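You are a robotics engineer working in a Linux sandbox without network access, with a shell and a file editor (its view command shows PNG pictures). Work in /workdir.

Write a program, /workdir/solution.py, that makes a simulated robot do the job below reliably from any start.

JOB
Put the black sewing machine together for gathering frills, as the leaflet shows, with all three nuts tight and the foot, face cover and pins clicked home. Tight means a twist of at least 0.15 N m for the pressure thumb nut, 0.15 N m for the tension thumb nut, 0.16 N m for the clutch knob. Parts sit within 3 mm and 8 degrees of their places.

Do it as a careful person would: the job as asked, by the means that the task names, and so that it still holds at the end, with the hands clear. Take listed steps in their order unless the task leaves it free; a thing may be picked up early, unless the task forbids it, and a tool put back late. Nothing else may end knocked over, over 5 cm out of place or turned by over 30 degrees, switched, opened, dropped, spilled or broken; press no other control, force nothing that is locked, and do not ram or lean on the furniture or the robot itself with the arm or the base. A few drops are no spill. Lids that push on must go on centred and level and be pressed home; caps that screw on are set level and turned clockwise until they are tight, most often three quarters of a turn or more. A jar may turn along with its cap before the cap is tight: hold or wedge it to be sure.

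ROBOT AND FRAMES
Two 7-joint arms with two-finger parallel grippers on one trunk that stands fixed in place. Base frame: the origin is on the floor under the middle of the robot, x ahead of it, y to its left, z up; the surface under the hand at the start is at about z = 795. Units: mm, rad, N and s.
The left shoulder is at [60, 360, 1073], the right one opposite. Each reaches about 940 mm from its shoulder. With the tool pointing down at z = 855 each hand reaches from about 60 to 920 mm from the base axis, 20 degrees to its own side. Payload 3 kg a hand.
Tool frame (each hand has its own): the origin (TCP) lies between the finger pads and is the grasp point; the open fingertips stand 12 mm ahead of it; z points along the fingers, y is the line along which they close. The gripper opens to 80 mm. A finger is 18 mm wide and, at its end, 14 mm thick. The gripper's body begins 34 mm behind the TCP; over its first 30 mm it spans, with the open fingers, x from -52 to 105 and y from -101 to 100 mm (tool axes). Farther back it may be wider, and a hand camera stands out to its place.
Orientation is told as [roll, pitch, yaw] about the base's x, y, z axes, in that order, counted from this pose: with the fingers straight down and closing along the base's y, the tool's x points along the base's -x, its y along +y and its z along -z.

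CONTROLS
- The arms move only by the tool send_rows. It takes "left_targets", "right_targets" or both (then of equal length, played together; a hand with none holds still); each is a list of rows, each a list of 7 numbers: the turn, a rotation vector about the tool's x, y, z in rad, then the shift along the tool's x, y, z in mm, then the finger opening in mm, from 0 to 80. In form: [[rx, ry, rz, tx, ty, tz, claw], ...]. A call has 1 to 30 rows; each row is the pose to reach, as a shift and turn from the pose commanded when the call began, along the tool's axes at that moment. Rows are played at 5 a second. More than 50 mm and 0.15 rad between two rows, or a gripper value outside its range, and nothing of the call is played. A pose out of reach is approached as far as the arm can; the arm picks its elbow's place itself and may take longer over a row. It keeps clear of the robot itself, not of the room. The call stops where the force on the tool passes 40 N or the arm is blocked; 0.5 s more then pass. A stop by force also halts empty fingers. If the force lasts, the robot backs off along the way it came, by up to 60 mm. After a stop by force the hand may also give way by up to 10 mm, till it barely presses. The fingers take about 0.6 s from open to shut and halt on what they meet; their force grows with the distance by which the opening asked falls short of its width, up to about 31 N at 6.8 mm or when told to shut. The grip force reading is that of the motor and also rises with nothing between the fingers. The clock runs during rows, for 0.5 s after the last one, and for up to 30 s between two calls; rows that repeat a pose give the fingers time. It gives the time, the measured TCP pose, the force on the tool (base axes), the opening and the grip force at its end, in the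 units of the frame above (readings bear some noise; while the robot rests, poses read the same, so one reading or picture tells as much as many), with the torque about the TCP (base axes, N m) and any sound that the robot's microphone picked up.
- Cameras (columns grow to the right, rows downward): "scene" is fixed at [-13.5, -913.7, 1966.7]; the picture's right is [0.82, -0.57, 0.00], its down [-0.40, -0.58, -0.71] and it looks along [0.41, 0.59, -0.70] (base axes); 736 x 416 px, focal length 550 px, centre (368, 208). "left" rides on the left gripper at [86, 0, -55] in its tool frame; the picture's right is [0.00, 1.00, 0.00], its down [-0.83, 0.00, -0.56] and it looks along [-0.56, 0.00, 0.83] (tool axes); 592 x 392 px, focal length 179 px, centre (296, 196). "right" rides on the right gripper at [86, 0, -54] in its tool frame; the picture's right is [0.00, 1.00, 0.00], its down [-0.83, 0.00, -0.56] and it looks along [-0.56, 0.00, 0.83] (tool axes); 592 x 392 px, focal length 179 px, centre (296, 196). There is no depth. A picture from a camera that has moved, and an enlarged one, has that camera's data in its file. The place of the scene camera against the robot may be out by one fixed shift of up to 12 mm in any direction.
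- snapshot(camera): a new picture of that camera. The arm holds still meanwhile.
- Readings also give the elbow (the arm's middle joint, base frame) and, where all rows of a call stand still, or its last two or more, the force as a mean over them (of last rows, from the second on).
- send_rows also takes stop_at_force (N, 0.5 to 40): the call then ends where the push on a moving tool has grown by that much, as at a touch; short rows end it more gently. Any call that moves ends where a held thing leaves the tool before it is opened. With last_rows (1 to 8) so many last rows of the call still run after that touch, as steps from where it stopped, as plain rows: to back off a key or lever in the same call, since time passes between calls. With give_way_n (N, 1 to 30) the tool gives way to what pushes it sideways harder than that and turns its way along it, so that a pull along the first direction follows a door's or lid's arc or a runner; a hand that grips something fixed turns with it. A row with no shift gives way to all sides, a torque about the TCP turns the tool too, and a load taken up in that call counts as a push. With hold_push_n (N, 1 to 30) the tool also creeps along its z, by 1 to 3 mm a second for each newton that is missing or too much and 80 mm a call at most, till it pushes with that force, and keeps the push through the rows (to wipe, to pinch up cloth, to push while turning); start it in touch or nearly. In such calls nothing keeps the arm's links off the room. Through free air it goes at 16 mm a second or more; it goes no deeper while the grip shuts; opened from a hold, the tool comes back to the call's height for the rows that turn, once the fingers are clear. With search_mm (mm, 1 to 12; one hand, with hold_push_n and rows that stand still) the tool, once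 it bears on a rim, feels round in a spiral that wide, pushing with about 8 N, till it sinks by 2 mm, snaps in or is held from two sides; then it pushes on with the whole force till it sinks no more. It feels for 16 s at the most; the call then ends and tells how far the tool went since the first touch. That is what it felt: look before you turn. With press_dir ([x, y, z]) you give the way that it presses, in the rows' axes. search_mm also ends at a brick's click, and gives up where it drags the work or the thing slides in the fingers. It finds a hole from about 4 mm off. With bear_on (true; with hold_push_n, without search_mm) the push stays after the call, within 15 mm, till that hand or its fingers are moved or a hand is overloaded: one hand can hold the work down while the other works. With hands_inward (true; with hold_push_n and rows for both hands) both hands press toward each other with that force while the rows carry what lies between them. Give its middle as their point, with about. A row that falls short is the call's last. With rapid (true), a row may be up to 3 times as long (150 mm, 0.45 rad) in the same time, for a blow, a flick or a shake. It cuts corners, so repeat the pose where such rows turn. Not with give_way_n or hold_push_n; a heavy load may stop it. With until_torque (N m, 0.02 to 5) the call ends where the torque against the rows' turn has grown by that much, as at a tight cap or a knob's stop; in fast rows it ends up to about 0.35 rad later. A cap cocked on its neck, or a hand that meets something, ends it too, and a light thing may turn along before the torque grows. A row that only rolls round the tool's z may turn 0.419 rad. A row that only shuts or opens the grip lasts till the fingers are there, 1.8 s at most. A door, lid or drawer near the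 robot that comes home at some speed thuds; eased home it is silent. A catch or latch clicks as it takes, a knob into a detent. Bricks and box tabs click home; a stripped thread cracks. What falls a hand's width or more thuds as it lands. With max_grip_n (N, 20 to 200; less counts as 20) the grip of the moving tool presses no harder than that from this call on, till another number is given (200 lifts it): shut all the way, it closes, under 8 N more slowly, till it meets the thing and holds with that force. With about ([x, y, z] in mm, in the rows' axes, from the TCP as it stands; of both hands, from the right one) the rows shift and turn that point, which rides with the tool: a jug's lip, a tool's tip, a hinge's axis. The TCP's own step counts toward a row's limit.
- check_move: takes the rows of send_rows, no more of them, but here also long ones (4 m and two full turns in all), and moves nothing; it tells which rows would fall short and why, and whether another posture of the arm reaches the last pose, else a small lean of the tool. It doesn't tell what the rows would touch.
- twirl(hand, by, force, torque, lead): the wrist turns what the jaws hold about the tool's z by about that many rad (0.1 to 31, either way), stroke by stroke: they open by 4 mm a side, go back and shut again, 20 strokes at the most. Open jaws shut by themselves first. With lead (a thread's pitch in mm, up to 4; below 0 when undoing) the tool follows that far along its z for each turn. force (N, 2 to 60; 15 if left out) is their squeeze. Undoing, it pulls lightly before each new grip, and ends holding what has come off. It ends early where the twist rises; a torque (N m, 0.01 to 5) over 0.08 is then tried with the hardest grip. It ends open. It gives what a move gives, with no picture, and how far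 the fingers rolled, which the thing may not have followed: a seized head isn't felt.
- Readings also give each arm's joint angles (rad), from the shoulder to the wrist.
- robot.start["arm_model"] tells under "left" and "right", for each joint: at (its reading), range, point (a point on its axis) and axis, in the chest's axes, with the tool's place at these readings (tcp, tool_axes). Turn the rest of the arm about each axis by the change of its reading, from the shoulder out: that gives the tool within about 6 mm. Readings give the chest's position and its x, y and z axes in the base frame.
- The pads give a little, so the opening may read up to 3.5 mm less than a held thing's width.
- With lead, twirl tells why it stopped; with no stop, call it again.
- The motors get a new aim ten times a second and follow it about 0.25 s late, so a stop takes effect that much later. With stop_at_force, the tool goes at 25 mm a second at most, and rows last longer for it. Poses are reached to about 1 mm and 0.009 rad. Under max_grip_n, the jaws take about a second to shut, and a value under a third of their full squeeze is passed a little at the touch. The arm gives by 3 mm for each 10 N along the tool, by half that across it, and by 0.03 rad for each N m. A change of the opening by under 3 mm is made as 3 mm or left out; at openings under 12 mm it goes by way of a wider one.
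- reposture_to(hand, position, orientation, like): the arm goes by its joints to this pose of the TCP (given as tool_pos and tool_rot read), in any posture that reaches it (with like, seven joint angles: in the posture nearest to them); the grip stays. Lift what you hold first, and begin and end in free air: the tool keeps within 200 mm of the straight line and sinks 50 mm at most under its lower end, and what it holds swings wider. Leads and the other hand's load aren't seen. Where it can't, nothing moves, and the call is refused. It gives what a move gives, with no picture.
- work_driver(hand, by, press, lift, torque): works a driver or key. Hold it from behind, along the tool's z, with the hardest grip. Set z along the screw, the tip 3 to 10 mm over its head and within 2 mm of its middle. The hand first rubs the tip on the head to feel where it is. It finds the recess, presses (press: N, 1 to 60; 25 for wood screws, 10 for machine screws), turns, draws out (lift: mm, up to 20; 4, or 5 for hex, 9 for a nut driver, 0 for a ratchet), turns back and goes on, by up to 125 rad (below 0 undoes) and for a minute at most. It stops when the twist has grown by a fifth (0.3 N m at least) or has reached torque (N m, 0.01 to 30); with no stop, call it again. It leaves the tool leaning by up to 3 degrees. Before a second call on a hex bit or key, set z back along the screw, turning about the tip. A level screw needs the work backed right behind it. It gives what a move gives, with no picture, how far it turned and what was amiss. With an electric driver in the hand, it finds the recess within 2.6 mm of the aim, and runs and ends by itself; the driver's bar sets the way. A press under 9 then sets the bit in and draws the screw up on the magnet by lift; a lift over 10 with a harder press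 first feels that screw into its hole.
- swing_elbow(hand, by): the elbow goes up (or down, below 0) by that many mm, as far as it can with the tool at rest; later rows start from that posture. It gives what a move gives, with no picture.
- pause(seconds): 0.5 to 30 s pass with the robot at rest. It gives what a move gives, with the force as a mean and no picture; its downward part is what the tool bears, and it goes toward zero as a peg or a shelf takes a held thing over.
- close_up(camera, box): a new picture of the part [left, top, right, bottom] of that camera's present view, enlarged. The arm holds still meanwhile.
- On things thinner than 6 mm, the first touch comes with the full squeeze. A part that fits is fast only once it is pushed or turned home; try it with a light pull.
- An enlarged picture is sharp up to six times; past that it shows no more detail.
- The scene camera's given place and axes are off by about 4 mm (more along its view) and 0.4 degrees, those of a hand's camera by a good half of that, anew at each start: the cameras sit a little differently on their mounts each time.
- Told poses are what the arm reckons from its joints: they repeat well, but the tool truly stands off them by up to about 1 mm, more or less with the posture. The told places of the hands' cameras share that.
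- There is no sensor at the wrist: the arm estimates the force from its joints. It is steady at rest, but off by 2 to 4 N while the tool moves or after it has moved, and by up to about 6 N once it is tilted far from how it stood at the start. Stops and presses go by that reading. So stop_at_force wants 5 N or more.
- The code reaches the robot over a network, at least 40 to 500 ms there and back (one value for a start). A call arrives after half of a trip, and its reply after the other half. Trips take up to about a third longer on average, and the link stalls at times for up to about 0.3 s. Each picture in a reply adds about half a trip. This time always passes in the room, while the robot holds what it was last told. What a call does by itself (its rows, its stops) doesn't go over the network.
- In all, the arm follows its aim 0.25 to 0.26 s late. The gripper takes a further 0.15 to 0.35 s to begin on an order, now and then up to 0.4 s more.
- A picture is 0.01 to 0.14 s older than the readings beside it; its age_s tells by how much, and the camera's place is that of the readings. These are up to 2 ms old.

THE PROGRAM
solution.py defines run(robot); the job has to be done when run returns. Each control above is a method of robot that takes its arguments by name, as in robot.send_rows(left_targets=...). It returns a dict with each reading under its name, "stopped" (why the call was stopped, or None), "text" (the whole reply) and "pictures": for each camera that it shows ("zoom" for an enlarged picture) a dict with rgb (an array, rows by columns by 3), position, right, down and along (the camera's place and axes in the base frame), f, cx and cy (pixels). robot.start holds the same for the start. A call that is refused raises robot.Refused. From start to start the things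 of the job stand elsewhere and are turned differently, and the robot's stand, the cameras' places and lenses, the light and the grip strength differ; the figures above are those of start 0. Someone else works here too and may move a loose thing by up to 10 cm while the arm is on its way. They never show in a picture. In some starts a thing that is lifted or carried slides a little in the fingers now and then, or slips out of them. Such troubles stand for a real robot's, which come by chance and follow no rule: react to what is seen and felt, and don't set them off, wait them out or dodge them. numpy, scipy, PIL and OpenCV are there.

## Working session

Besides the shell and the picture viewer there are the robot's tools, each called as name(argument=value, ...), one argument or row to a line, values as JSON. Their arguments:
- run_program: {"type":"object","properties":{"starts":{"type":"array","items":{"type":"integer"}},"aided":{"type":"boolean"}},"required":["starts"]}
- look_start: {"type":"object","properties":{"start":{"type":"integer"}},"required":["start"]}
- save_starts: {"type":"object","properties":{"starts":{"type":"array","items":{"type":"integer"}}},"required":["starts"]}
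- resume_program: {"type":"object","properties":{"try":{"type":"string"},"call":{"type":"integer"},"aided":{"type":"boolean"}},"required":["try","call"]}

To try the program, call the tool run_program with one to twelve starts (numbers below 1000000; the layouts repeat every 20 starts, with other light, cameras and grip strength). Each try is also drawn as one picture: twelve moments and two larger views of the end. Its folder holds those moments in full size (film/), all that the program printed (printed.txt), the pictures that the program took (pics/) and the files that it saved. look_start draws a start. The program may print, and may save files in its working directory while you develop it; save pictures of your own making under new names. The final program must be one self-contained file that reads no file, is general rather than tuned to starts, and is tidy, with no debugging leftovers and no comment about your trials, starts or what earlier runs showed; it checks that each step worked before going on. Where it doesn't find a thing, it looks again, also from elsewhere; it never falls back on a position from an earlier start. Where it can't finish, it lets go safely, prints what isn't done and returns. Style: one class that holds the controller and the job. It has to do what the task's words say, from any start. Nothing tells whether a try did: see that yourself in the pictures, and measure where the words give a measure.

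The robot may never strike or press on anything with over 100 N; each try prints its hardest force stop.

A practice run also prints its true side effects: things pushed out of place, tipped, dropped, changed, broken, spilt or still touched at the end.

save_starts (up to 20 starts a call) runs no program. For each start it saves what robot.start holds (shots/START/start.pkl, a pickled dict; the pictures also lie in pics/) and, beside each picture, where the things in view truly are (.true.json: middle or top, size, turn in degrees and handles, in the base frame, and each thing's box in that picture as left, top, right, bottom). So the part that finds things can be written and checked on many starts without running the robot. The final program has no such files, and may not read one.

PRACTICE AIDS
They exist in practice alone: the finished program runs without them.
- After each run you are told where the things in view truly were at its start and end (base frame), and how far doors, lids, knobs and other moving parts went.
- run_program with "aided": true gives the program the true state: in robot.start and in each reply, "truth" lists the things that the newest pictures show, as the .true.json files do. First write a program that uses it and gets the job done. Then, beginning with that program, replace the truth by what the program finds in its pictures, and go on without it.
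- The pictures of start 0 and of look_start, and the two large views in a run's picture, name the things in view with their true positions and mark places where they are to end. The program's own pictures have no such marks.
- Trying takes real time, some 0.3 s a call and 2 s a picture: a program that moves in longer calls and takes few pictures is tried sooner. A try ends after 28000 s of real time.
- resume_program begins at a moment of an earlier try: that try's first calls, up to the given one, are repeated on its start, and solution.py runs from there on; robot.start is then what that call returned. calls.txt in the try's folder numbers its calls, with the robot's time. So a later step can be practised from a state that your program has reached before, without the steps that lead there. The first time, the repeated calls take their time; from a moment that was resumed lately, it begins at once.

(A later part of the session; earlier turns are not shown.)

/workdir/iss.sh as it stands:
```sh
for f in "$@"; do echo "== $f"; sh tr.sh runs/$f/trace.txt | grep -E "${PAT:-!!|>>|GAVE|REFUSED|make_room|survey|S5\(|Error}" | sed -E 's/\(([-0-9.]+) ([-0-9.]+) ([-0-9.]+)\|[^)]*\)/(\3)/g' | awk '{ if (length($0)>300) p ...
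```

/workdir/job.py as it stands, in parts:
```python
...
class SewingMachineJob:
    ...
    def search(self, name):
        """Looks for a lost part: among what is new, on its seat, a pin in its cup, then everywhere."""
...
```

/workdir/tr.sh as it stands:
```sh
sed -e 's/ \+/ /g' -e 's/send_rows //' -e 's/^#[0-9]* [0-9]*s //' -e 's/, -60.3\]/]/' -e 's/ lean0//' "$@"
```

run_program(
  starts=[274,275,276,277,278,279,280,281,282,283,284,285],
  aided=false,
)

```text
start 274: the program ran to its end; ended at 1901 s after 836 calls; force stops 0; side effects: sm wheel on the floor; picture: runs/034_start274/film.png
truly, at the start (base frame, mm): bobbin case middle [405.0, 260.0, 745.0], turned -63.0 degrees; wound bobbin middle [449.0, 431.0, 746.0], turned 90.0 degrees; bobbin cover plate middle [292.0, 271.0, 747.0], turned -93.0 degrees; long spring middle [626.0, -88.0, 749.0], turned 162.0 degrees; tension disc middle [526.0, 433.0, 758.0], turned -88.0 degrees; tension disc middle [528.0, 378.0, 758.0], turned -88.0 degrees; short spring middle [344.0, 70.0, 746.0], turned 64.0 degrees; spoked hand wheel middle [348.0, -418.0, 754.0], turned -99.0 degrees; clutch washer middle [530.0, 323.0, 758.0], turned -88.0 degrees; spool felt middle [586.0, 435.0, 758.0], turned -88.0 degrees; cotton reel middle [664.0, -163.0, 761.0], turned 56.0 degrees; spool felt middle [588.0, 380.0, 758.0], turned -88.0 degrees; cotton reel middle [546.0, -487.0, 761.0], turned -9.0 degrees; gathering foot middle [349.0, 130.0, 756.0], turned -82.0 degrees; face cover middle [322.0, 387.0, 751.0], turned -142.0 degrees; pressure thumb nut middle [688.0, 14.0, 748.0], turned -167.0 degrees
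truly, at the end (base frame, mm): bobbin case middle [490.0, 158.0, 783.0], turned -100.0 degrees; wound bobbin middle [490.0, 158.0, 788.0], turned 32.0 degrees; bobbin cover plate middle [491.0, 159.0, 803.0], turned 90.0 degrees; long spring middle [490.0, 94.0, 1013.0], turned -31.0 degrees; tension disc middle [453.0, 93.0, 917.0], turned 90.0 degrees; tension disc middle [457.0, 93.0, 917.0], turned 90.0 degrees; short spring middle [445.0, 93.0, 917.0], turned -90.0 degrees; spoked hand wheel middle [-56.0, -297.0, 14.0], turned -3.0 degrees; clutch washer middle [530.0, 323.0, 758.0], turned -88.0 degrees; spool felt middle [586.0, 435.0, 758.0], turned -88.0 degrees; cotton reel middle [664.0, -163.0, 761.0], turned 56.0 degrees; spool felt middle [588.0, 380.0, 758.0], turned -88.0 degrees; cotton reel middle [546.0, -487.0, 761.0], turned -9.0 degrees; gathering foot middle [482.0, 98.0, 819.0], turned -90.0 degrees; face cover middle [490.0, 124.0, 933.0], turned 180.0 degrees; pressure thumb nut middle [490.0, 95.0, 1031.0], turned -9.0 degrees
cover - it does not go in
cover - it does not go in
wheel - it slipped out of the fingers
Giving up: the wheel was not found
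Not done: wheel, washer, knob, pin 1, pin 2, felt 1, felt 2, reel 1, reel 2

start 275: the program ran to its end; ended at 1913 s after 886 calls; force stops 0; side effects: none; picture: runs/034_start275/film.png
truly, at the start (base frame, mm): bobbin case middle [551.0, 309.0, 745.0], turned 106.0 degrees; wound bobbin middle [260.0, 313.0, 746.0], turned 13.0 degrees; bobbin cover plate middle [286.0, 403.0, 747.0], turned -108.0 degrees; long spring middle [219.0, 125.0, 749.0], turned 75.0 degrees; tension disc middle [412.0, 504.0, 758.0], turned -95.0 degrees; tension disc middle [407.0, 449.0, 758.0], turned -95.0 degrees; short spring middle [292.0, 63.0, 746.0], turned -147.0 degrees; spoked hand wheel middle [400.0, -352.0, 754.0], turned -131.0 degrees; clutch washer middle [402.0, 394.0, 758.0], turned -95.0 degrees; spool felt middle [472.0, 498.0, 758.0], turned -95.0 degrees; cotton reel middle [547.0, -351.0, 761.0], turned -58.0 degrees; spool felt middle [467.0, 443.0, 758.0], turned -95.0 degrees; cotton reel middle [571.0, -207.0, 761.0], turned -162.0 degrees; gathering foot middle [302.0, 252.0, 756.0], turned -82.0 degrees; face cover middle [664.0, 221.0, 751.0], turned -7.0 degrees; pressure thumb nut middle [236.0, -44.0, 748.0], turned 113.0 degrees
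truly, at the end (base frame, mm): bobbin case middle [440.0, 208.0, 783.0], turned 103.0 degrees; bobbin cover plate middle [440.0, 209.0, 803.0], turned -90.0 degrees; long spring middle [439.0, 145.0, 1013.0], turned 76.0 degrees; tension disc middle [403.0, 143.0, 917.0], turned -90.0 degrees; tension disc middle [407.0, 143.0, 917.0], turned 90.0 degrees; short spring middle [395.0, 143.0, 917.0], turned -90.0 degrees; spoked hand wheel middle [440.0, -129.0, 945.0], turned 1.0 degrees; clutch washer middle [440.0, -145.0, 945.0], turned 0.0 degrees; spool felt middle [439.0, -13.0, 997.0], turned 45.0 degrees; cotton reel middle [440.0, 53.0, 1020.0], turned -57.0 degrees; spool felt middle [440.0, 54.0, 997.0], turned 176.0 degrees; cotton reel middle [440.0, -14.0, 1020.0], turned 108.0 degrees; gathering foot middle [432.0, 149.0, 819.0], turned -90.0 degrees; face cover middle [440.0, 174.0, 933.0], turned -175.0 degrees; pressure thumb nut middle [440.0, 145.0, 1031.0], turned 96.0 degrees; tension thumb nut middle [383.0, 143.0, 918.0], turned 90.0 degrees
plate - it slipped out of the fingers
disc 2 - it slipped out of the fingers
disc 2 - it is not where it was
The machine is put together.

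start 276: the program ran to its end; ended at 2571 s after 1070 calls; force stops 0; side effects: none; picture: runs/034_start276/film.png
truly, at the start (base frame, mm): bobbin case middle [554.0, 428.0, 745.0], turned 84.0 degrees; wound bobbin middle [456.0, 427.0, 746.0], turned 99.0 degrees; bobbin cover plate middle [475.0, 292.0, 747.0], turned -93.0 degrees; long spring middle [475.0, 26.0, 749.0], turned -54.0 degrees; tension disc middle [719.0, 473.0, 758.0], turned -115.0 degrees; tension disc middle [696.0, 423.0, 758.0], turned -115.0 degrees; short spring middle [424.0, 228.0, 746.0], turned 151.0 degrees; spoked hand wheel middle [523.0, -390.0, 754.0], turned -41.0 degrees; clutch washer middle [673.0, 373.0, 758.0], turned -115.0 degrees; spool felt middle [773.0, 449.0, 758.0], turned -115.0 degrees; cotton reel middle [681.0, -293.0, 761.0], turned -170.0 degrees; spool felt middle [750.0, 399.0, 758.0], turned -115.0 degrees; cotton reel middle [494.0, -166.0, 761.0], turned 152.0 degrees; gathering foot middle [495.0, 168.0, 756.0], turned -75.0 degrees; face cover middle [571.0, 539.0, 751.0], turned 102.0 degrees; pressure thumb nut middle [550.0, 346.0, 748.0], turned 117.0 degrees
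truly, at the end (base frame, mm): bobbin case middle [640.0, 209.0, 783.0], turned -81.0 degrees; wound bobbin middle [640.0, 209.0, 788.0], turned 99.0 degrees; bobbin cover plate middle [640.0, 209.0, 803.0], turned -90.0 degrees; long spring middle [640.0, 145.0, 1013.0], turned -54.0 degrees; tension disc middle [607.0, 143.0, 917.0], turned 90.0 degrees; tension disc middle [603.0, 143.0, 917.0], turned -90.0 degrees; short spring middle [595.0, 143.0, 917.0], turned -90.0 degrees; spoked hand wheel middle [640.0, -129.0, 946.0], turned -180.0 degrees; clutch washer middle [640.0, -145.0, 945.0], turned 0.0 degrees; spool felt middle [640.0, -13.0, 997.0], turned -145.0 degrees; cotton reel middle [640.0, 55.0, 1020.0], turned -170.0 degrees; spool felt middle [641.0, 54.0, 997.0], turned 6.0 degrees; cotton reel middle [640.0, -12.0, 1020.0], turned -179.0 degrees; gathering foot middle [632.0, 149.0, 819.0], turned -90.0 degrees; face cover middle [640.0, 174.0, 933.0], turned 180.0 degrees; pressure thumb nut middle [640.0, 145.0, 1031.0], turned 157.0 degrees
foot - it slipped out of the fingers
wheel - it is not where it was
wheel - it does not go in
washer - it slipped out of the fingers
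reel 1 - this is the lighter reel
reel 2 - it slipped out of the fingers
The machine is put together.

start 277: the program ran to its end; ended at 1753 s after 831 calls; force stops 0; side effects: none; picture: runs/034_start277/film.png
truly, at the start (base frame, mm): bobbin case middle [547.0, 465.0, 745.0], turned -142.0 degrees; wound bobbin middle [352.0, 375.0, 746.0], turned -99.0 degrees; bobbin cover plate middle [400.0, 534.0, 747.0], turned 95.0 degrees; long spring middle [459.0, 266.0, 749.0], turned -47.0 degrees; tension disc middle [710.0, 498.0, 758.0], turned -70.0 degrees; tension disc middle [729.0, 446.0, 758.0], turned -70.0 degrees; short spring middle [390.0, 356.0, 746.0], turned -116.0 degrees; spoked hand wheel middle [454.0, -192.0, 754.0], turned 129.0 degrees; clutch washer middle [748.0, 394.0, 758.0], turned -70.0 degrees; spool felt middle [767.0, 518.0, 758.0], turned -70.0 degrees; cotton reel middle [634.0, -214.0, 761.0], turned -172.0 degrees; spool felt middle [785.0, 466.0, 758.0], turned -70.0 degrees; cotton reel middle [709.0, -78.0, 761.0], turned 134.0 degrees; gathering foot middle [384.0, 232.0, 756.0], turned -60.0 degrees; face cover middle [518.0, 632.0, 751.0], turned 42.0 degrees; pressure thumb nut middle [436.0, 217.0, 748.0], turned -143.0 degrees
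truly, at the end (base frame, mm): bobbin case middle [590.0, 359.0, 783.0], turned -168.0 degrees; wound bobbin middle [590.0, 360.0, 788.0], turned 22.0 degrees; bobbin cover plate middle [591.0, 358.0, 803.0], turned 90.0 degrees; long spring middle [589.0, 295.0, 1013.0], turned -45.0 degrees; tension disc middle [553.0, 293.0, 917.0], turned -90.0 degrees; tension disc middle [557.0, 293.0, 917.0], turned -90.0 degrees; short spring middle [545.0, 293.0, 917.0], turned -90.0 degrees; spoked hand wheel middle [590.0, 21.0, 946.0], turned 0.0 degrees; clutch washer middle [590.0, 5.0, 945.0], turned 180.0 degrees; spool felt middle [590.0, 137.0, 997.0], turned 51.0 degrees; cotton reel middle [591.0, 205.0, 1020.0], turned -171.0 degrees; spool felt middle [590.0, 205.0, 997.0], turned 18.0 degrees; cotton reel middle [589.0, 137.0, 1020.0], turned 44.0 degrees; gathering foot middle [583.0, 299.0, 819.0], turned -90.0 degrees; face cover middle [590.0, 324.0, 933.0], turned -4.0 degrees; pressure thumb nut middle [590.0, 295.0, 1031.0], turned -162.0 degrees
The machine is put together.

start 278: the program ran to its end; ended at 1713 s after 799 calls; force stops 1, the hardest at 40 N; side effects: none; picture: runs/034_start278/film.png
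truly, at the start (base frame, mm): bobbin case middle [504.0, 458.0, 745.0], turned -88.0 degrees; wound bobbin middle [420.0, 380.0, 746.0], turned 116.0 degrees; bobbin cover plate middle [516.0, 290.0, 747.0], turned 99.0 degrees; tension disc middle [626.0, 354.0, 758.0], turned -88.0 degrees; tension disc middle [628.0, 299.0, 758.0], turned -88.0 degrees; short spring middle [525.0, -97.0, 746.0], turned 50.0 degrees; spoked hand wheel middle [529.0, -452.0, 754.0], turned -8.0 degrees; clutch washer middle [630.0, 244.0, 758.0], turned -88.0 degrees; spool felt middle [686.0, 357.0, 758.0], turned -88.0 degrees; cotton reel middle [459.0, -269.0, 761.0], turned 146.0 degrees; spool felt middle [688.0, 302.0, 758.0], turned -88.0 degrees; cotton reel middle [705.0, -462.0, 761.0], turned 79.0 degrees; gathering foot middle [499.0, 52.0, 756.0], turned -92.0 degrees; face cover middle [659.0, 471.0, 751.0], turned -173.0 degrees; pressure thumb nut middle [623.0, -292.0, 748.0], turned -95.0 degrees; tension thumb nut middle [457.0, -210.0, 746.0], turned -164.0 degrees
truly, at the end (base frame, mm): bobbin case middle [640.0, 109.0, 783.0], turned -88.0 degrees; wound bobbin middle [640.0, 109.0, 788.0], turned -154.0 degrees; bobbin cover plate middle [640.0, 108.0, 803.0], turned 90.0 degrees; tension disc middle [603.0, 43.0, 917.0], turned 90.0 degrees; tension disc middle [607.0, 43.0, 917.0], turned -91.0 degrees; short spring middle [595.0, 43.0, 917.0], turned -90.0 degrees; spoked hand wheel middle [640.0, -229.0, 945.0], turned 0.0 degrees; clutch washer middle [640.0, -245.0, 945.0], turned 0.0 degrees; spool felt middle [640.0, -113.0, 997.0], turned -147.0 degrees; cotton reel middle [640.0, -47.0, 1020.0], turned 146.0 degrees; spool felt middle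 [640.0, -46.0, 997.0], turned -178.0 degrees; cotton reel middle [639.0, -114.0, 1020.0], turned 80.0 degrees; gathering foot middle [632.0, 49.0, 819.0], turned -90.0 degrees; face cover middle [640.0, 74.0, 933.0], turned 0.0 degrees; pressure thumb nut middle [640.0, 45.0, 1031.0], turned -111.0 degrees; tension thumb nut middle [583.0, 43.0, 918.0], turned 90.0 degrees
The machine is put together.

start 279: the program ran to its end; ended at 2801 s after 1119 calls; force stops 1, the hardest at 40 N; side effects: none; picture: runs/034_start279/film.png
truly, at the start (base frame, mm): bobbin case middle [884.0, 402.0, 745.0], turned -133.0 degrees; wound bobbin middle [585.0, 420.0, 746.0], turned -82.0 degrees; bobbin cover plate middle [451.0, 290.0, 747.0], turned -99.0 degrees; long spring middle [506.0, 398.0, 749.0], turned 155.0 degrees; tension disc middle [658.0, 477.0, 758.0], turned -83.0 degrees; tension disc middle [665.0, 422.0, 758.0], turned -83.0 degrees; short spring middle [480.0, 177.0, 746.0], turned 169.0 degrees; spoked hand wheel middle [561.0, -293.0, 754.0], turned 142.0 degrees; clutch washer middle [672.0, 368.0, 758.0], turned -83.0 degrees; spool felt middle [717.0, 485.0, 758.0], turned -83.0 degrees; cotton reel middle [836.0, 21.0, 761.0], turned -34.0 degrees; spool felt middle [724.0, 430.0, 758.0], turned -83.0 degrees; cotton reel middle [502.0, -84.0, 761.0], turned 19.0 degrees; gathering foot middle [430.0, 112.0, 756.0], turned -57.0 degrees; face cover middle [479.0, 509.0, 751.0], turned -93.0 degrees; pressure thumb nut middle [804.0, -172.0, 748.0], turned -126.0 degrees
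truly, at the end (base frame, mm): bobbin case middle [641.0, 209.0, 783.0], turned 45.0 degrees; wound bobbin middle [641.0, 210.0, 788.0], turned 143.0 degrees; bobbin cover plate middle [641.0, 208.0, 803.0], turned -90.0 degrees; tension disc middle [603.0, 143.0, 917.0], turned 90.0 degrees; tension disc middle [607.0, 143.0, 917.0], turned -90.0 degrees; spoked hand wheel middle [640.0, -129.0, 946.0], turned -180.0 degrees; clutch washer middle [640.0, -145.0, 945.0], turned 0.0 degrees; spool felt middle [639.0, -14.0, 997.0], turned -143.0 degrees; cotton reel middle [836.0, 21.0, 761.0], turned -34.0 degrees; spool felt middle [640.0, 54.0, 997.0], turned -173.0 degrees; cotton reel middle [502.0, -84.0, 761.0], turned 19.0 degrees; gathering foot middle [632.0, 149.0, 819.0], turned -90.0 degrees; face cover middle [640.0, 174.0, 933.0], turned 0.0 degrees; pressure thumb nut middle [640.0, 145.0, 1031.0], turned -172.0 degrees; tension thumb nut middle [583.0, 143.0, 918.0], turned 90.0 degrees; clutch knob middle [640.0, -157.0, 946.0], turned 180.0 degrees
reel 1 - this is the lighter reel
reel 1 - no arm can take it to its seat
reel 1 - no arm can take it to its seat
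reel 1 - no arm can take it to its seat
reel 1 - no arm can take it to its seat
reel 1 - no arm can take it to its seat
reel 1 - no arm can take it to its seat
Giving up: the reel 1 was not found
Not done: reel 1, reel 2

start 280: the program ran to its end; ended at 2175 s after 927 calls; force stops 0; side effects: none; picture: runs/034_start280/film.png
truly, at the start (base frame, mm): bobbin case middle [321.0, 368.0, 745.0], turned 137.0 degrees; wound bobbin middle [806.0, 244.0, 746.0], turned -155.0 degrees; bobbin cover plate middle [397.0, 456.0, 747.0], turned 64.0 degrees; long spring middle [678.0, 174.0, 749.0], turned 141.0 degrees; tension disc middle [572.0, 472.0, 758.0], turned -58.0 degrees; tension disc middle [601.0, 426.0, 758.0], turned -58.0 degrees; short spring middle [575.0, -246.0, 746.0], turned 179.0 degrees; spoked hand wheel middle [459.0, -256.0, 754.0], turned -177.0 degrees; clutch washer middle [630.0, 379.0, 758.0], turned -58.0 degrees; spool felt middle [623.0, 504.0, 758.0], turned -58.0 degrees; cotton reel middle [633.0, -201.0, 761.0], turned -52.0 degrees; spool felt middle [652.0, 458.0, 758.0], turned -58.0 degrees; cotton reel middle [783.0, -57.0, 761.0], turned 154.0 degrees; gathering foot middle [352.0, 225.0, 756.0], turned -128.0 degrees; face cover middle [443.0, 362.0, 751.0], turned -9.0 degrees; pressure thumb nut middle [564.0, -192.0, 748.0], turned 31.0 degrees
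truly, at the end (base frame, mm): bobbin case middle [540.0, 210.0, 783.0], turned -135.0 degrees; wound bobbin middle [540.0, 209.0, 788.0], turned -155.0 degrees; bobbin cover plate middle [541.0, 208.0, 803.0], turned 90.0 degrees; tension disc middle [507.0, 143.0, 918.0], turned -90.0 degrees; tension disc middle [503.0, 143.0, 917.0], turned 90.0 degrees; spoked hand wheel middle [540.0, -129.0, 946.0], turned -180.0 degrees; clutch washer middle [540.0, -145.0, 945.0], turned 0.0 degrees; spool felt middle [540.0, 54.0, 997.0], turned -178.0 degrees; cotton reel middle [541.0, 53.0, 1020.0], turned 162.0 degrees; spool felt middle [540.0, -12.0, 997.0], turned -178.0 degrees; cotton reel middle [541.0, -12.0, 1020.0], turned -146.0 degrees; gathering foot middle [532.0, 149.0, 819.0], turned -90.0 degrees; face cover middle [540.0, 174.0, 933.0], turned -178.0 degrees; pressure thumb nut middle [540.0, 145.0, 1031.0], turned -106.0 degrees; tension thumb nut middle [483.0, 143.0, 918.0], turned -90.0 degrees; clutch knob middle [540.0, -157.0, 946.0], turned 0.0 degrees
disc 1 - it slipped out of the fingers
disc 1 - no arm can take it to its seat
disc 1 - it is not where it was
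tension_nut - it is not where it was
tension_nut - it is not where it seemed to lie
washer - it slipped out of the fingers
The machine is put together.

start 281: the program ran to its end; ended at 2225 s after 938 calls; force stops 0; side effects: none; picture: runs/034_start281/film.png
truly, at the start (base frame, mm): bobbin case middle [651.0, 410.0, 745.0], turned 163.0 degrees; wound bobbin middle [532.0, 616.0, 746.0], turned 83.0 degrees; bobbin cover plate middle [421.0, 395.0, 747.0], turned 164.0 degrees; long spring middle [350.0, 384.0, 749.0], turned -145.0 degrees; tension disc middle [520.0, 510.0, 758.0], turned -90.0 degrees; tension disc middle [520.0, 455.0, 758.0], turned -90.0 degrees; short spring middle [367.0, -128.0, 746.0], turned -159.0 degrees; spoked hand wheel middle [341.0, -241.0, 754.0], turned -98.0 degrees; clutch washer middle [520.0, 400.0, 758.0], turned -90.0 degrees; spool felt middle [580.0, 510.0, 758.0], turned -90.0 degrees; cotton reel middle [462.0, -141.0, 761.0], turned 115.0 degrees; spool felt middle [580.0, 455.0, 758.0], turned -90.0 degrees; cotton reel middle [468.0, -386.0, 761.0], turned 90.0 degrees; gathering foot middle [292.0, 235.0, 756.0], turned -109.0 degrees; face cover middle [354.0, 523.0, 751.0], turned 124.0 degrees; pressure thumb nut middle [340.0, 116.0, 748.0], turned 26.0 degrees
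truly, at the end (base frame, mm): bobbin case middle [490.0, 259.0, 783.0], turned -153.0 degrees; wound bobbin middle [490.0, 259.0, 788.0], turned 52.0 degrees; bobbin cover plate middle [491.0, 258.0, 803.0], turned -90.0 degrees; long spring middle [490.0, 195.0, 1013.0], turned -143.0 degrees; tension disc middle [457.0, 193.0, 917.0], turned -90.0 degrees; tension disc middle [453.0, 193.0, 917.0], turned -90.0 degrees; short spring middle [445.0, 193.0, 918.0], turned 90.0 degrees; spoked hand wheel middle [490.0, -79.0, 945.0], turned 0.0 degrees; clutch washer middle [490.0, -95.0, 945.0], turned 180.0 degrees; spool felt middle [490.0, 37.0, 997.0], turned -151.0 degrees; cotton reel middle [489.0, 104.0, 1020.0], turned -51.0 degrees; spool felt middle [489.0, 104.0, 997.0], turned 179.0 degrees; cotton reel middle [490.0, 37.0, 1020.0], turned 90.0 degrees; gathering foot middle [482.0, 199.0, 819.0], turned -90.0 degrees; face cover middle [490.0, 224.0, 933.0], turned 180.0 degrees; pressure thumb nut middle [490.0, 195.0, 1031.0], turned 131.0 degrees
tension_nut - it slipped out of the fingers
tension_nut - it slipped out of the fingers
pressure_nut - it is not where it was
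The machine is put together.

start 282: the program ran to its end; ended at 1848 s after 818 calls; force stops 0; side effects: none; picture: runs/034_start282/film.png
truly, at the start (base frame, mm): bobbin case middle [389.0, 562.0, 745.0], turned 135.0 degrees; wound bobbin middle [449.0, 673.0, 746.0], turned -177.0 degrees; bobbin cover plate middle [368.0, 436.0, 747.0], turned -67.0 degrees; long spring middle [492.0, -101.0, 749.0], turned 46.0 degrees; tension disc middle [625.0, 559.0, 758.0], turned -57.0 degrees; tension disc middle [655.0, 513.0, 758.0], turned -57.0 degrees; short spring middle [437.0, -98.0, 746.0], turned -66.0 degrees; spoked hand wheel middle [580.0, -342.0, 754.0], turned 145.0 degrees; clutch washer middle [685.0, 466.0, 758.0], turned -57.0 degrees; spool felt middle [676.0, 591.0, 758.0], turned -57.0 degrees; cotton reel middle [345.0, 24.0, 761.0], turned 85.0 degrees; spool felt middle [706.0, 545.0, 758.0], turned -57.0 degrees; cotton reel middle [663.0, -85.0, 761.0], turned 96.0 degrees; gathering foot middle [363.0, 367.0, 756.0], turned -86.0 degrees; face cover middle [473.0, 497.0, 751.0], turned -78.0 degrees; pressure thumb nut middle [299.0, 311.0, 748.0], turned 10.0 degrees
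truly, at the end (base frame, mm): bobbin case middle [540.0, 309.0, 783.0], turned -1.0 degrees; wound bobbin middle [540.0, 309.0, 788.0], turned 92.0 degrees; bobbin cover plate middle [539.0, 309.0, 803.0], turned -90.0 degrees; long spring middle [540.0, 245.0, 1013.0], turned 17.0 degrees; tension disc middle [507.0, 243.0, 917.0], turned 90.0 degrees; tension disc middle [503.0, 243.0, 917.0], turned 90.0 degrees; short spring middle [495.0, 243.0, 917.0], turned -90.0 degrees; spoked hand wheel middle [540.0, -29.0, 946.0], turned 180.0 degrees; clutch washer middle [540.0, -45.0, 945.0], turned 0.0 degrees; spool felt middle [540.0, 154.0, 997.0], turned 3.0 degrees; cotton reel middle [539.0, 154.0, 1020.0], turned 86.0 degrees; spool felt middle [540.0, 88.0, 997.0], turned -177.0 degrees; cotton reel middle [539.0, 86.0, 1020.0], turned -85.0 degrees; gathering foot middle [532.0, 249.0, 819.0], turned -90.0 degrees; face cover middle [540.0, 274.0, 933.0], turned -180.0 degrees; pressure thumb nut middle [540.0, 245.0, 1031.0], turned -99.0 degrees
The machine is put together.

start 283: the program ran to its end; ended at 2347 s after 985 calls; force stops 0; side effects: none; picture: runs/034_start283/film.png
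truly, at the start (base frame, mm): bobbin case middle [640.0, 398.0, 745.0], turned 59.0 degrees; wound bobbin middle [789.0, 7.0, 746.0], turned 90.0 degrees; bobbin cover plate middle [491.0, 225.0, 747.0], turned 97.0 degrees; long spring middle [446.0, -93.0, 749.0], turned -61.0 degrees; tension disc middle [758.0, 330.0, 758.0], turned -106.0 degrees; tension disc middle [743.0, 277.0, 758.0], turned -106.0 degrees; short spring middle [520.0, -325.0, 746.0], turned 92.0 degrees; spoked hand wheel middle [514.0, -523.0, 754.0], turned -104.0 degrees; clutch washer middle [727.0, 224.0, 758.0], turned -106.0 degrees; spool felt middle [816.0, 313.0, 758.0], turned -106.0 degrees; cotton reel middle [826.0, -105.0, 761.0], turned -154.0 degrees; spool felt middle [800.0, 260.0, 758.0], turned -106.0 degrees; cotton reel middle [666.0, -501.0, 761.0], turned -28.0 degrees; gathering foot middle [461.0, 41.0, 756.0], turned -118.0 degrees; face cover middle [562.0, 398.0, 751.0], turned 81.0 degrees; pressure thumb nut middle [463.0, 150.0, 748.0], turned 141.0 degrees
truly, at the end (base frame, mm): bobbin case middle [641.0, 59.0, 783.0], turned 88.0 degrees; wound bobbin middle [642.0, 59.0, 788.0], turned 33.0 degrees; bobbin cover plate middle [641.0, 58.0, 803.0], turned 90.0 degrees; long spring middle [640.0, -4.0, 1013.0], turned -91.0 degrees; tension disc middle [603.0, -7.0, 917.0], turned -90.0 degrees; tension disc middle [607.0, -7.0, 917.0], turned -90.0 degrees; short spring middle [595.0, -7.0, 917.0], turned 90.0 degrees; spoked hand wheel middle [640.0, -279.0, 945.0], turned -180.0 degrees; clutch washer middle [640.0, -295.0, 945.0], turned 0.0 degrees; spool felt middle [640.0, -97.0, 997.0], turned 163.0 degrees; cotton reel middle [640.0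, -95.0, 1020.0], turned 25.0 degrees; spool felt middle [640.0, -163.0, 997.0], turned -163.0 degrees; cotton reel middle [640.0, -162.0, 1020.0], turned -28.0 degrees; gathering foot middle [632.0, -1.0, 819.0], turned -90.0 degrees; face cover middle [640.0, 24.0, 933.0], turned 41.0 degrees; pressure thumb nut middle [640.0, -5.0, 1031.0], turned -134.0 degrees
plate - it does not go in
disc 2 - it slipped out of the fingers
disc 2 - it is not quite where it seemed to be
reel 1 - this is the lighter reel
The machine is put together.

start 284: the program ran to its end; ended at 1582 s after 733 calls; force stops 1, the hardest at 40 N; side effects: sm washer on the floor; picture: runs/034_start284/film.png
truly, at the start (base frame, mm): bobbin case middle [456.0, 176.0, 745.0], turned 128.0 degrees; wound bobbin middle [492.0, 123.0, 746.0], turned -124.0 degrees; bobbin cover plate middle [580.0, 282.0, 747.0], turned -131.0 degrees; long spring middle [424.0, -119.0, 749.0], turned -85.0 degrees; tension disc middle [789.0, 368.0, 758.0], turned -118.0 degrees; tension disc middle [763.0, 320.0, 758.0], turned -118.0 degrees; short spring middle [518.0, 29.0, 746.0], turned -16.0 degrees; spoked hand wheel middle [641.0, -429.0, 754.0], turned 168.0 degrees; clutch washer middle [737.0, 271.0, 758.0], turned -118.0 degrees; spool felt middle [842.0, 339.0, 758.0], turned -118.0 degrees; cotton reel middle [567.0, -567.0, 761.0], turned -180.0 degrees; spool felt middle [816.0, 291.0, 758.0], turned -118.0 degrees; cotton reel middle [690.0, -279.0, 761.0], turned 117.0 degrees; gathering foot middle [456.0, 37.0, 756.0], turned -111.0 degrees; face cover middle [577.0, 388.0, 751.0], turned 18.0 degrees; pressure thumb nut middle [791.0, 88.0, 748.0],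 turned 100.0 degrees
truly, at the end (base frame, mm): bobbin case middle [640.0, 110.0, 783.0], turned 21.0 degrees; wound bobbin middle [641.0, 110.0, 788.0], turned 131.0 degrees; bobbin cover plate middle [640.0, 109.0, 803.0], turned -89.0 degrees; long spring middle [640.0, 46.0, 1013.0], turned -104.0 degrees; tension disc middle [603.0, 43.0, 917.0], turned -90.0 degrees; tension disc middle [607.0, 43.0, 917.0], turned -90.0 degrees; short spring middle [595.0, 43.0, 917.0], turned -90.0 degrees; spoked hand wheel middle [640.0, -229.0, 945.0], turned -180.0 degrees; clutch washer middle [166.0, -181.0, 2.0], turned -108.0 degrees; spool felt middle [842.0, 339.0, 758.0], turned -118.0 degrees; cotton reel middle [567.0, -567.0, 761.0], turned -180.0 degrees; spool felt middle [816.0, 291.0, 758.0], turned -118.0 degrees; cotton reel middle [690.0, -279.0, 761.0], turned 117.0 degrees; gathering foot middle [632.0, 49.0, 819.0], turned -90.0 degrees; face cover middle [640.0, 74.0, 933.0], turned 180.0 degrees; pressure thumb nut middle [640.0, 45.0, 1031.0], turned 172.0 degrees
disc 1 - it slipped out of the fingers
washer - it slipped out of the fingers
Giving up: the washer was not found
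Not done: washer, knob, pin 1, pin 2, felt 1, felt 2, reel 1, reel 2

start 285: the program ran to its end; ended at 1832 s after 734 calls; force stops 0; side effects: none; picture: runs/034_start285/film.png
truly, at the start (base frame, mm): bobbin case middle [696.0, 394.0, 745.0], turned -128.0 degrees; wound bobbin middle [423.0, 400.0, 746.0], turned -8.0 degrees; bobbin cover plate middle [805.0, -17.0, 747.0], turned -101.0 degrees; long spring middle [438.0, -44.0, 749.0], turned -152.0 degrees; tension disc middle [620.0, 299.0, 758.0], turned -73.0 degrees; tension disc middle [636.0, 246.0, 758.0], turned -73.0 degrees; short spring middle [453.0, -485.0, 746.0], turned 43.0 degrees; spoked hand wheel middle [578.0, -409.0, 754.0], turned -61.0 degrees; clutch washer middle [652.0, 194.0, 758.0], turned -73.0 degrees; spool felt middle [677.0, 317.0, 758.0], turned -73.0 degrees; cotton reel middle [520.0, -637.0, 761.0], turned 34.0 degrees; spool felt middle [693.0, 264.0, 758.0], turned -73.0 degrees; cotton reel middle [420.0, -328.0, 761.0], turned 65.0 degrees; gathering foot middle [414.0, 38.0, 756.0], turned -88.0 degrees; face cover middle [436.0, 253.0, 751.0], turned -107.0 degrees; pressure thumb nut middle [549.0, 162.0, 748.0], turned 76.0 degrees
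truly, at the end (base frame, mm): bobbin case middle [590.0, 59.0, 783.0], turned -173.0 degrees; wound bobbin middle [590.0, 59.0, 788.0], turned -7.0 degrees; bobbin cover plate middle [590.0, 58.0, 803.0], turned -90.0 degrees; long spring middle [590.0, -6.0, 1013.0], turned -152.0 degrees; tension disc middle [557.0, -7.0, 917.0], turned 90.0 degrees; tension disc middle [553.0, -7.0, 917.0], turned -90.0 degrees; spoked hand wheel middle [590.0, -279.0, 946.0], turned 180.0 degrees; clutch washer middle [590.0, -295.0, 945.0], turned 180.0 degrees; spool felt middle [590.0, -96.0, 997.0], turned -163.0 degrees; cotton reel middle [589.0, -97.0, 1020.0], turned 159.0 degrees; spool felt middle [590.0, -163.0, 997.0], turned 166.0 degrees; cotton reel middle [591.0, -164.0, 1020.0], turned 34.0 degrees; gathering foot middle [582.0, -1.0, 819.0], turned -90.0 degrees; face cover middle [590.0, 24.0, 933.0], turned -180.0 degrees; pressure thumb nut middle [590.0, -5.0, 1031.0], turned 143.0 degrees; tension thumb nut middle [533.0, -7.0, 918.0], turned 90.0 degrees
reel 1 - this is the lighter reel
reel 1 - it is not where it was
The machine is put together.
```

```bash
cd /workdir; sh iss.sh $(ls runs | grep 034_) | cut -c1-260
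```

```text
== 034_start274
survey [488.8 20.5 800.4] missing [] low {}
fit cover l stop(12.4) S3(8.5) stop(8.5) S5(8.8) stop(8.6) stop(8.6) S3(8.5) stop(8.4) stop(12.1) S3(7.9) stop(7.9) stop(8.7) S3(8.4) stop(8.4) stop(12.7) S3(8.7) stop(8.4)
!! advance cover RuntimeError it does not go in
fit cover l stop(13.5) S3(13.7) stop(13.6) S5(13.2) stop(13.2) stop(9.9) S3(9.8) stop(9.8) stop(10.5) S3(9.7) stop(9.7) stop(9.9) S3(9.6) stop(9.6) stop(12.1) S3(9.3) stop(9.3)
!! advance cover RuntimeError it does not go in
>> right None thud, thud [-30.5, -266.7, 240.9]
!! advance wheel RuntimeError it slipped out of the fingers
>> search wheel [-30.7, -239.0, 231.1]
!! advance wheel Hopeless the wheel was not found
>> end 11 wall 2426 cpu 240
== 034_start275
survey [439.2 70.9 800.3] missing [] low {}
!! advance plate RuntimeError it slipped out of the fingers
>> search plate [223.7, 13.3, 13.9]
>> found plate [222.4, 12.8] 0.71 
!! advance disc 2 RuntimeError it slipped out of the fingers
>> search disc 2 [-168.6, -184.7, 27.6]
>> found disc [-181.2, -67.9] 0.85 
!! advance disc 2 RuntimeError it is not where it was
>> search disc 2 [-168.6, -184.7, 27.6]
>> found disc [-199.6, 13.7] 0.9 
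>> end 20 wall 2400 cpu 148
== 034_start276
survey [640.4 70.4 800.1] missing [] low {}
>> seen_seated plate False
>> doubted plate UNDONE
fit plate l stop(4.4) S3(1.8) stop(1.6) S5(0.9) stop(1.0) P(0.8) free(25.2)
!! advance foot RuntimeError it slipped out of the fingers
>> search foot [-129.9, 67.1, 214.5]
>> found lying foot -1 [-133.6, 97.0] 0.95 
!! advance wheel RuntimeError it is not where it was
>> search wheel [-117.3, -461.3]
>> found wheel [-129.7, -369.6] 0.81 
fit wheel r stop(28.6) S3(3.5) stop(3.5) S5(3.1) stop(3.1) stop(28.7) S3(3.2) stop(3.2) stop(3.3) S3(3.0) stop(3.0) stop(29.0) S3(3.0) stop(3.0) stop(28.7) S3(2.8) stop(2.8)
!! advance wheel RuntimeError it does not go in
!! advance washer RuntimeError it slipped out of the fingers
>> search washer [-155.7, -95.7, 147.7]
>> found washer [-137.2, -145.8] 0.88 
!! advance reel 1 RuntimeError this is the lighter reel
!! advance reel 2 RuntimeError it slipped out of the fingers
>> search reel 2 [-145.6, -236.5, 10.9]
>> found lying reel [-117.4, -210.6] 0.73 
>> end 20 wall 2980 cpu 99
== 034_start277
survey [589.6 219.3 800.4] missing [] low {}
make_room long_spring
 REFUSED reposture_to it found no way there; nothing right [ 0.29 -1.11 0.03 1.88 -0.33 1.82 -0.17] [ 0.92 -0.32 -0.32 1.84 -0.75 1.27 -0.72]
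 REFUSED reposture_to it found no way there; nothing right [ 0.26 0.1 0.14 2.64 -0.03 0.4 0.43] [ 0. -0.9 0. 2.2 -0. 1.8 0. ]
>> end 20 wall 2209 cpu 75
== 034_start278
survey [638.8 -29.5 800.2] missing [] low {}
>> right the force on the tool passed its limit at 40 N (th [-110.8, -422.7, -29.7]
>> end 20 wall 2264 cpu 97
== 034_start279
survey [639.7 71. 800.5] missing [] low {}
make_room reel 2
>> no relay
fit wheel r stop(30.3) S3(19.2) stop(19.2) S5(1.1) free(1.1) free(49.3)
fit felt 2 l stop(55.7) S3(55.5) stop(55.6) S5(55.4) stop(54.7) free(13.3) free(69.9)
!! advance reel 1 RuntimeError this is the lighter reel
!! advance reel 1 RuntimeError no arm can take it to its seat
>> search reel 1 [195.4, -49.6]
>> found reel [195.6, -49.4] 0.94 
!! advance reel 1 RuntimeError no arm can take it to its seat
>> search reel 1 [195.4, -49.6]
>> found reel [195.9, -49.5] 0.93 
!! advance reel 1 RuntimeError no arm can take it to its seat
>> search reel 1 [195.4, -49.6]
>> found lying reel [200.4, -54.3] 0.45 
!! advance reel 1 RuntimeError no arm can take it to its seat
>> search reel 1 [195.4, -49.6]
>> found lying reel [196.0, -45.7] 0.44 
!! advance reel 1 RuntimeError no arm can take it to its seat
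>> search reel 1 [195.4, -49.6]
>> found lying reel [195.6, -51.2] 0.66 
!! advance reel 1 RuntimeError no arm can take it to its seat
>> search reel 1 [195.4, -49.6]
!! advance reel 1 Hopeless the reel 1 was not found
>> end 18 wall 3541 cpu 588
== 034_start280
survey [539.7 70. 800.3] missing [] low {}
 REFUSED reposture_to it found no way there; nothing right [-0.04 -1.19 0.09 2.12 0.06 1.96 -0.08] [ 0. -0.9 0. 2.2 -0. 1.8 0. ]
 REFUSED reposture_to it found no way there; nothing left [-0.36 -0.99 0.49 2.41 -1.54 0.4 -1.9 ] [ 0. -0.9 0. 2.2 0. 1.8 -0. ]
!! advance disc 1 RuntimeError it slipped out of the fingers
>> search disc 1 [32.0, 401.3, 20.5]
>> found disc [14.7, 436.6] 0.49 
!! advance disc 1 RuntimeError no arm can take it to its seat
>> search disc 1 [32.0, 401.3, 20.5]
>> found disc [14.2, 434.0] 0.63 
>> drag disc 1 l [14.2, 434.0] [-45. 0. 0.] False
!! advance disc 1 RuntimeError it is not where it was
>> search disc 1 [32.0, 401.3, 20.5]
>> found disc [14.1, 434.0] 0.63 
>> drag disc 1 l [14.1, 434.0] [-39. 23. 0.] [-9.3, 451.5, -60.3] [0.33 4.3 15d] [0.79 19.1 8d]
!! advance tension_nut RuntimeError it is not where it was
>> search tension_nut [-199.7, -157.1]
>> found lying tension_nut [-218.1, 283.4] 0.59 
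!! advance tension_nut RuntimeError it is not where it seemed to lie
>> search tension_nut [-199.7, -157.1]
>> found tension_nut [-228.7, -200.7] 0.95 
!! advance washer RuntimeError it slipped out of the fingers
>> search washer [90.6, 308.4, 36.1]
>> found washer [90.8, 308.0, -44.1] 0.97 
>> left None snap [-0.1, -17.2, 258.2]
>> end 20 wall 2711 cpu 277
== 034_start281
survey [490.2 121.3 799.9] missing [] low {}
 REFUSED reposture_to it found no way there; nothing left [-0.18 -1. 0.39 2.41 -1.31 0.6 -1.63] [ 0. -0.9 0. 2.2 0. 1.8 0. ]
!! advance tension_nut RuntimeError it slipped out of the fingers
>> search tension_nut [-162.7, -181.1, 40.3]
>> found tension_nut [-167.2, -183.5] 0.97 
!! advance tension_nut RuntimeError it slipped out of the fingers
>> search tension_nut [-135.4, -110.2, 10.9]
>> found tension_nut [-117.5, -100.4] 0.72 
!! advance pressure_nut RuntimeError it is not where it was
>> search pressure_nut [-150.2, -4.9]
>> found pressure_nut [-174.0, 55.9] 0.98 
>> end 20 wall 2634 cpu 122
== 034_start282
survey [539.5 170.2 800.4] missing [] low {}
>> end 20 wall 2263 cpu 94
== 034_start283
survey [640.7 -79. 799.9] missing [] low {}
make_room bobbin
>> no relay
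make_room reel 2
>> drag bobbin l [147.7, 86.3] [53. 91. 0.] [200.0, 174.9, -60.3] [0.95 1.0 0d] [0.94 2.5 0d]
fit plate l stop(4.4) S3(3.7) stop(3.7) S5(2.2) stop(2.6) stop(5.5) S3(3.9) stop(3.6) stop(7.2) S3(2.8) stop(2.7) stop(3.1) S3(2.9) stop(2.9) stop(6.1) S3(2.4) stop(3.6)
!! advance plate RuntimeError it does not go in
>> seen_seated plate False
>> doubted plate UNDONE
>> seen_seated plate False
>> doubted plate UNDONE
!! advance disc 2 RuntimeError it slipped out of the fingers
>> search disc 2 [89.6, 360.6, 84.6]
>> found disc [87.6, 371.4, -44.1] 0.89 
!! advance disc 2 RuntimeError it is not quite where it seemed to be
fit pin 2 r stop(18.1) S3(12.0) stop(11.9) S5(9.8) stop(5.7)snap P(5.2) free(35.7)
!! advance reel 1 RuntimeError this is the lighter reel
>> end 20 wall 2771 cpu 131
== 034_start284
survey [641.6 -27. 798.8] missing [] low {'wheel': 0.55}
!! advance disc 1 RuntimeError it slipped out of the fingers
>> search disc 1 [-29.2, 285.5, 168.3]
>> found disc [14.2, 408.7] 0.84 
>> right None thud [-80.4, -153.9, 305.0]
!! advance washer RuntimeError it slipped out of the fingers
>> search washer [-84.6, -142.1, 296.8]
!! advance washer Hopeless the washer was not found
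>> end 12 wall 2036 cpu 207
== 034_start285
 REFUSED reposture_to it found no way there; nothing right [ 0.29 -0.2 0.33 2.49 -0.62 0.62 -1.5 ] [ 0. -0.9 -0. 2.2 0. 1.8 -0. ]
survey [589.3 -79.6 799.9] missing [] low {}
!! advance reel 1 RuntimeError this is the lighter reel
 REFUSED reposture_to it found no way there; nothing left [ 0.05 -1.22 0.21 2.31 0.01 1.91 0.02] [ 0.42 -0.23 0.21 1.69 0.07 2.07 0.35]
!! advance reel 1 RuntimeError it is not where it was
>> search reel 1 [-68.5, -557.4]
>> found reel [13.9, -586.1] 0.96 
>> end 20 wall 2215 cpu 72
```

```bash
cd /workdir; cat > t_e4.py <<'EOF'
import glob,re,numpy as np
seen=set()
for f in sorted(glob.glob('runs/0[23]*/trace.txt')):
    L=open(f).read().split('\n'); st=f.split('start')[1].split('/')[0]
    if any('== dropped' in l for l in L): continue
    for i,l in enumerate(L):
        if 'slipped' in l and i+1<len(L) and '>> search' in L[i+1]:
            m=re.search(r'search (.*) (\[.*\])',L[i+1])
            if not m: continue
            name,p=m[1],eval(m[2]); key=(st,name)
            if key in seen: continue
            seen.add(key)
            nx=next((x for x in L[i+2:] if '>> found' in x or 'Hopeless' in x or 'not found' in x),'')
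            pk=next((x for x in L[:i][::-1] if ' pick ' in x),'')
            t0=int(pk.split()[1][:-1]) if pk else 0; t1=int(l.split()[1][:-1])
            q=re.search(r'found (.*) (\[.*\])',nx)
            print(f[5:17],f'{name:13s}',np.round(p).astype(int),'dt',t1-t0,'->',(q[1],np.round(eval(q[2])).astype(int).tolist(),round(np.linalg.norm(np.subtract(eval(q[2]),p)[:2]))) if q else nx[-30:])
EOF
python3 t_e4.py
```

```text
023_start181 washer        [-167 -264   38] dt 12 -> ('washer', [-173, -260, -60], 7)
023_start183 foot          [-130 -137  127] dt 6 -> ('lying foot -1', [-26, 73, 0], 234)
025_start222 pressure_nut  [-242  141   -2] dt 0 -> ('pressure_nut', [-237, 145, -60], 6)
025_start224 tension_nut   [-80  73 118] dt 304 -> ('lying tension_nut', [250, -98, -60], 371)
025_start230 case          [209 284  18] dt 0 -> ('case', [204, 317, -60], 33)
025_start230 pressure_nut  [  0  74 256] dt 420 -> ('lying pressure_nut', [36, -379, -60], 454)
025_start231 bobbin        [  1 138  15] dt 12 -> ('lying bobbin', [397, 398, -60], 473)
025_start235 pin 2         [ 65 160 139] dt 4 -> ('lying pin', [422, 392, -60], 425)
025_start236 pressure_nut  [-200  -60  -48] dt 90 -> ('pressure_nut', [-200, -60, -60], 0)
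026_start220 pressure_nut  [-109  -45  136] dt 4 -> ('pressure_nut', [-124, -9, -60], 40)
026_start220 washer        [ 91 310  36] dt 0 -> ('washer', [92, 309, -44], 2)
026_start230 plate         [-85 471  19] dt 0 -> ('plate', [-86, 470, -60], 2)
026_start230 tension_nut   [225   5   8] dt 0 -> ('tension_nut', [226, 6, -60], 2)
026_start231 disc 1        [-125 -260  -14] dt 0 -> ('disc', [-121, -266, -60], 7)
026_start231 tension_nut   [-232 -302   15] dt 0 -> ('tension_nut', [-232, -301, -60], 1)
026_start235 bobbin        [ 53 232 101] dt 10 -> ('bobbin', [36, 206, -60], 32)
028_start243 pin 1         [105 126 145] dt 5 -> ('lying pin', [126, 116, -60], 23)
028_start252 plate         [169 -45 274] dt 15 -> ('plate', [186, -46, -60], 18)
028_start254 disc 2        [ -7 244 157] dt 7 -> ('disc', [-19, 219, -60], 27)
028_start254 short_spring  [-195  -29    5] dt 6 -> ('short_spring', [-196, -26, -60], 4)
028_start254 knob          [  59 -357   15] dt 0 -> ('knob', [59, -364, -60], 7)
028_start256 pin 2         [ 42 -11 219] dt 5 -> ('lying pin', [231, 72, -60], 206)
033_start271 plate         [-175 -560  -43] dt 120 -> ('plate', [-179, -554, -60], 8)
033_start271 disc 2        [ 67 -70 243] dt 9 -> ('disc', [36, -69, 0], 31)
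034_start274 wheel         [ -31 -239  231] dt 11 -> peless the wheel was not found
034_start275 plate         [224  13  14] dt 0 -> ('plate', [222, 13, -60], 1)
034_start275 disc 2        [-169 -185   28] dt 7 -> ('disc', [-181, -68, -60], 117)
034_start276 foot          [-130   67  214] dt 10 -> ('lying foot -1', [-134, 97, -60], 30)
034_start276 washer        [-156  -96  148] dt 5 -> ('washer', [-137, -146, -60], 53)
034_start276 reel 2        [-146 -236   11] dt 0 -> ('lying reel', [-117, -211, -60], 38)
034_start280 disc 1        [ 32 401  20] dt 0 -> ('disc', [15, 437, -60], 39)
034_start280 washer        [ 91 308  36] dt 0 -> ('washer', [91, 308, -44], 0)
034_start281 tension_nut   [-163 -181   40] dt 8 -> ('tension_nut', [-167, -184, -60], 5)
034_start283 disc 2        [ 90 361  85] dt 5 -> ('disc', [88, 371, -44], 11)
034_start284 disc 1        [-29 286 168] dt 10 -> ('disc', [14, 409, -60], 131)
034_start284 washer        [ -85 -142  297] dt 11 -> eless the washer was not found
```

```bash
cd /workdir; grep -n "wheel\|washer" runs/034_start274/trace.txt runs/034_start284/trace.txt | cut -c1-220; grep -n "reel\|knob" runs/034_start279/trace.txt | head -12 | cut -c1-200; cat fake.py
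```

```text
runs/034_start274/trace.txt:40:#700 1549s pick wheel r lean0 [-141.6, -438.2, -60.3] [0.62 0.8 0d] [0.66 0.6 35d] o 33.6
runs/034_start274/trace.txt:42:#708 1560s !! advance wheel RuntimeError it slipped out of the fingers
runs/034_start274/trace.txt:43:#708 1560s >> search wheel [-30.7, -239.0, 231.1]
runs/034_start274/trace.txt:44:#835 1894s !! advance wheel Hopeless the wheel was not found
runs/034_start284/trace.txt:1:#86 131s survey [641.6 -27.  798.8] missing [] low {'wheel': 0.55}
runs/034_start284/trace.txt:34:#524 1139s pick wheel r lean0 [2.3, -400.1, -60.3] [0.51 3.2 0d] [0.58 0.7 36d] o 33.8
runs/034_start284/trace.txt:35:#541 1162s    fit wheel r stop(-1.1 0.3 1.6|-12 4 3) free(-1.5 -0.5 48.4|-7 5 -0)
runs/034_start284/trace.txt:36:#557 1189s pick washer l lean0 [96.2, 301.0, -44.1] [0.88 0.6 1d] [0.73 1.3 40d] o 30.2
runs/034_start284/trace.txt:37:#570 1214s    put washer [-200.4, -60.0, -60.3] [0.93 1.0 0d]
runs/034_start284/trace.txt:38:#588 1239s pick washer r lean0 [-200.4, -60.0, -60.3] [0.84 0.8 0d] [0.57 1.9 41d] o 29.9
runs/034_start284/trace.txt:40:#596 1250s !! advance washer RuntimeError it slipped out of the fingers
runs/034_start284/trace.txt:41:#596 1250s >> search washer [-84.6, -142.1, 296.8]
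runs/034_start284/trace.txt:42:#732 1577s !! advance washer Hopeless the washer was not found
2:#86 141s make_room reel 2
36:#571 1274s pick knob r lean0 [-162.6, -79.6, -60.3] [0.72 0.5 13d] [0.57 1.4 39d] o 41.2
37:#599 1485s    fit knob r free(-0.7 -0.3 9.2|-9 7 9) T12.5(-1.7 -0.3 6.7|-6 5 2) free(-0.2 -0.3 7.1|-7 5 2) T12.5(-1.6 -0.4 4.9|-8 4 2) free(0.1 0.4 4.2|-7 4 2) T12.5(-1.8 -0.5 2.1|-6 4 1) free(0.2 
46:#716 1711s pick reel 1 l lean0 [-138.1, -154.3, -60.3] [0.89 0.1 22d] [0.83 0.2 34d] o 44.8
47:#716 1711s !! advance reel 1 RuntimeError this is the lighter reel
48:#716 1711s !! advance reel 1 RuntimeError no arm can take it to its seat
49:#716 1711s >> search reel 1 [195.4, -49.6, -60.3]
50:#723 1752s >> found reel [195.6, -49.4, -60.3] 0.94 
51:#723 1752s !! advance reel 1 RuntimeError no arm can take it to its seat
52:#723 1752s >> search reel 1 [195.4, -49.6, -60.3]
53:#727 1787s >> found reel [195.9, -49.5, -60.3] 0.93 
54:#727 1787s !! advance reel 1 RuntimeError no arm can take it to its seat
"""A kinematic stand-in for the robot, to try the planner offline."""
from job import *
import pickle,copy
class Fake:
    class Refused(Exception): pass
    def __init__(s,k):
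        s.start=pickle.load(open(f'/workdir/shots/{k%20}/start.pkl','rb')); s.now=dict(s.start); s.J=SewingMachineJob(s); s.calls=0
    def set(s,h,q,dt):
        P=s.J.links(h,q)[0,7]@s.J.arms[h]['tool']; s.calls+=1
        s.now=dict(s.now); s.now.update({h+'_joint angles':list(q),h+'_tool_pos':list(P[:3,3]),h+'_tool_rot':roll_pitch_yaw(P@DOWN),'time':round(s.now['time']+dt,1),'stopped':None}); s.J.now=s.now; return s.now
    def reposture_to(s,hand,position,orientation,like): return s.set(hand,np.array(like),1+np.abs(np.array(like)-s.J.joints(hand)).max()*1.3)
    def send_rows(s,**k):
        h='left' if 'left_targets' in k else 'right'; P=s.J.tool(h); q=s.J.joints(h)
        for r in k[h+'_targets']: q=s.J.solve(h,P@twist(r[:6]),q,4)[0][0]
        s.now=dict(s.now); s.now[h+'_opening']=r[6]
        return s.set(h,q,0.8+0.2*len(k[h+'_targets']))
    def close_up(s,camera,box):
        p=dict(s.start['pictures'][camera]); C=s.J.tool(camera)@s.J.lens[camera]
        p.update(position=C[:3,3],right=C[:3,0],down=C[:3,1],along=C[:3,2]); return dict(pictures=dict(zoom=p))
```

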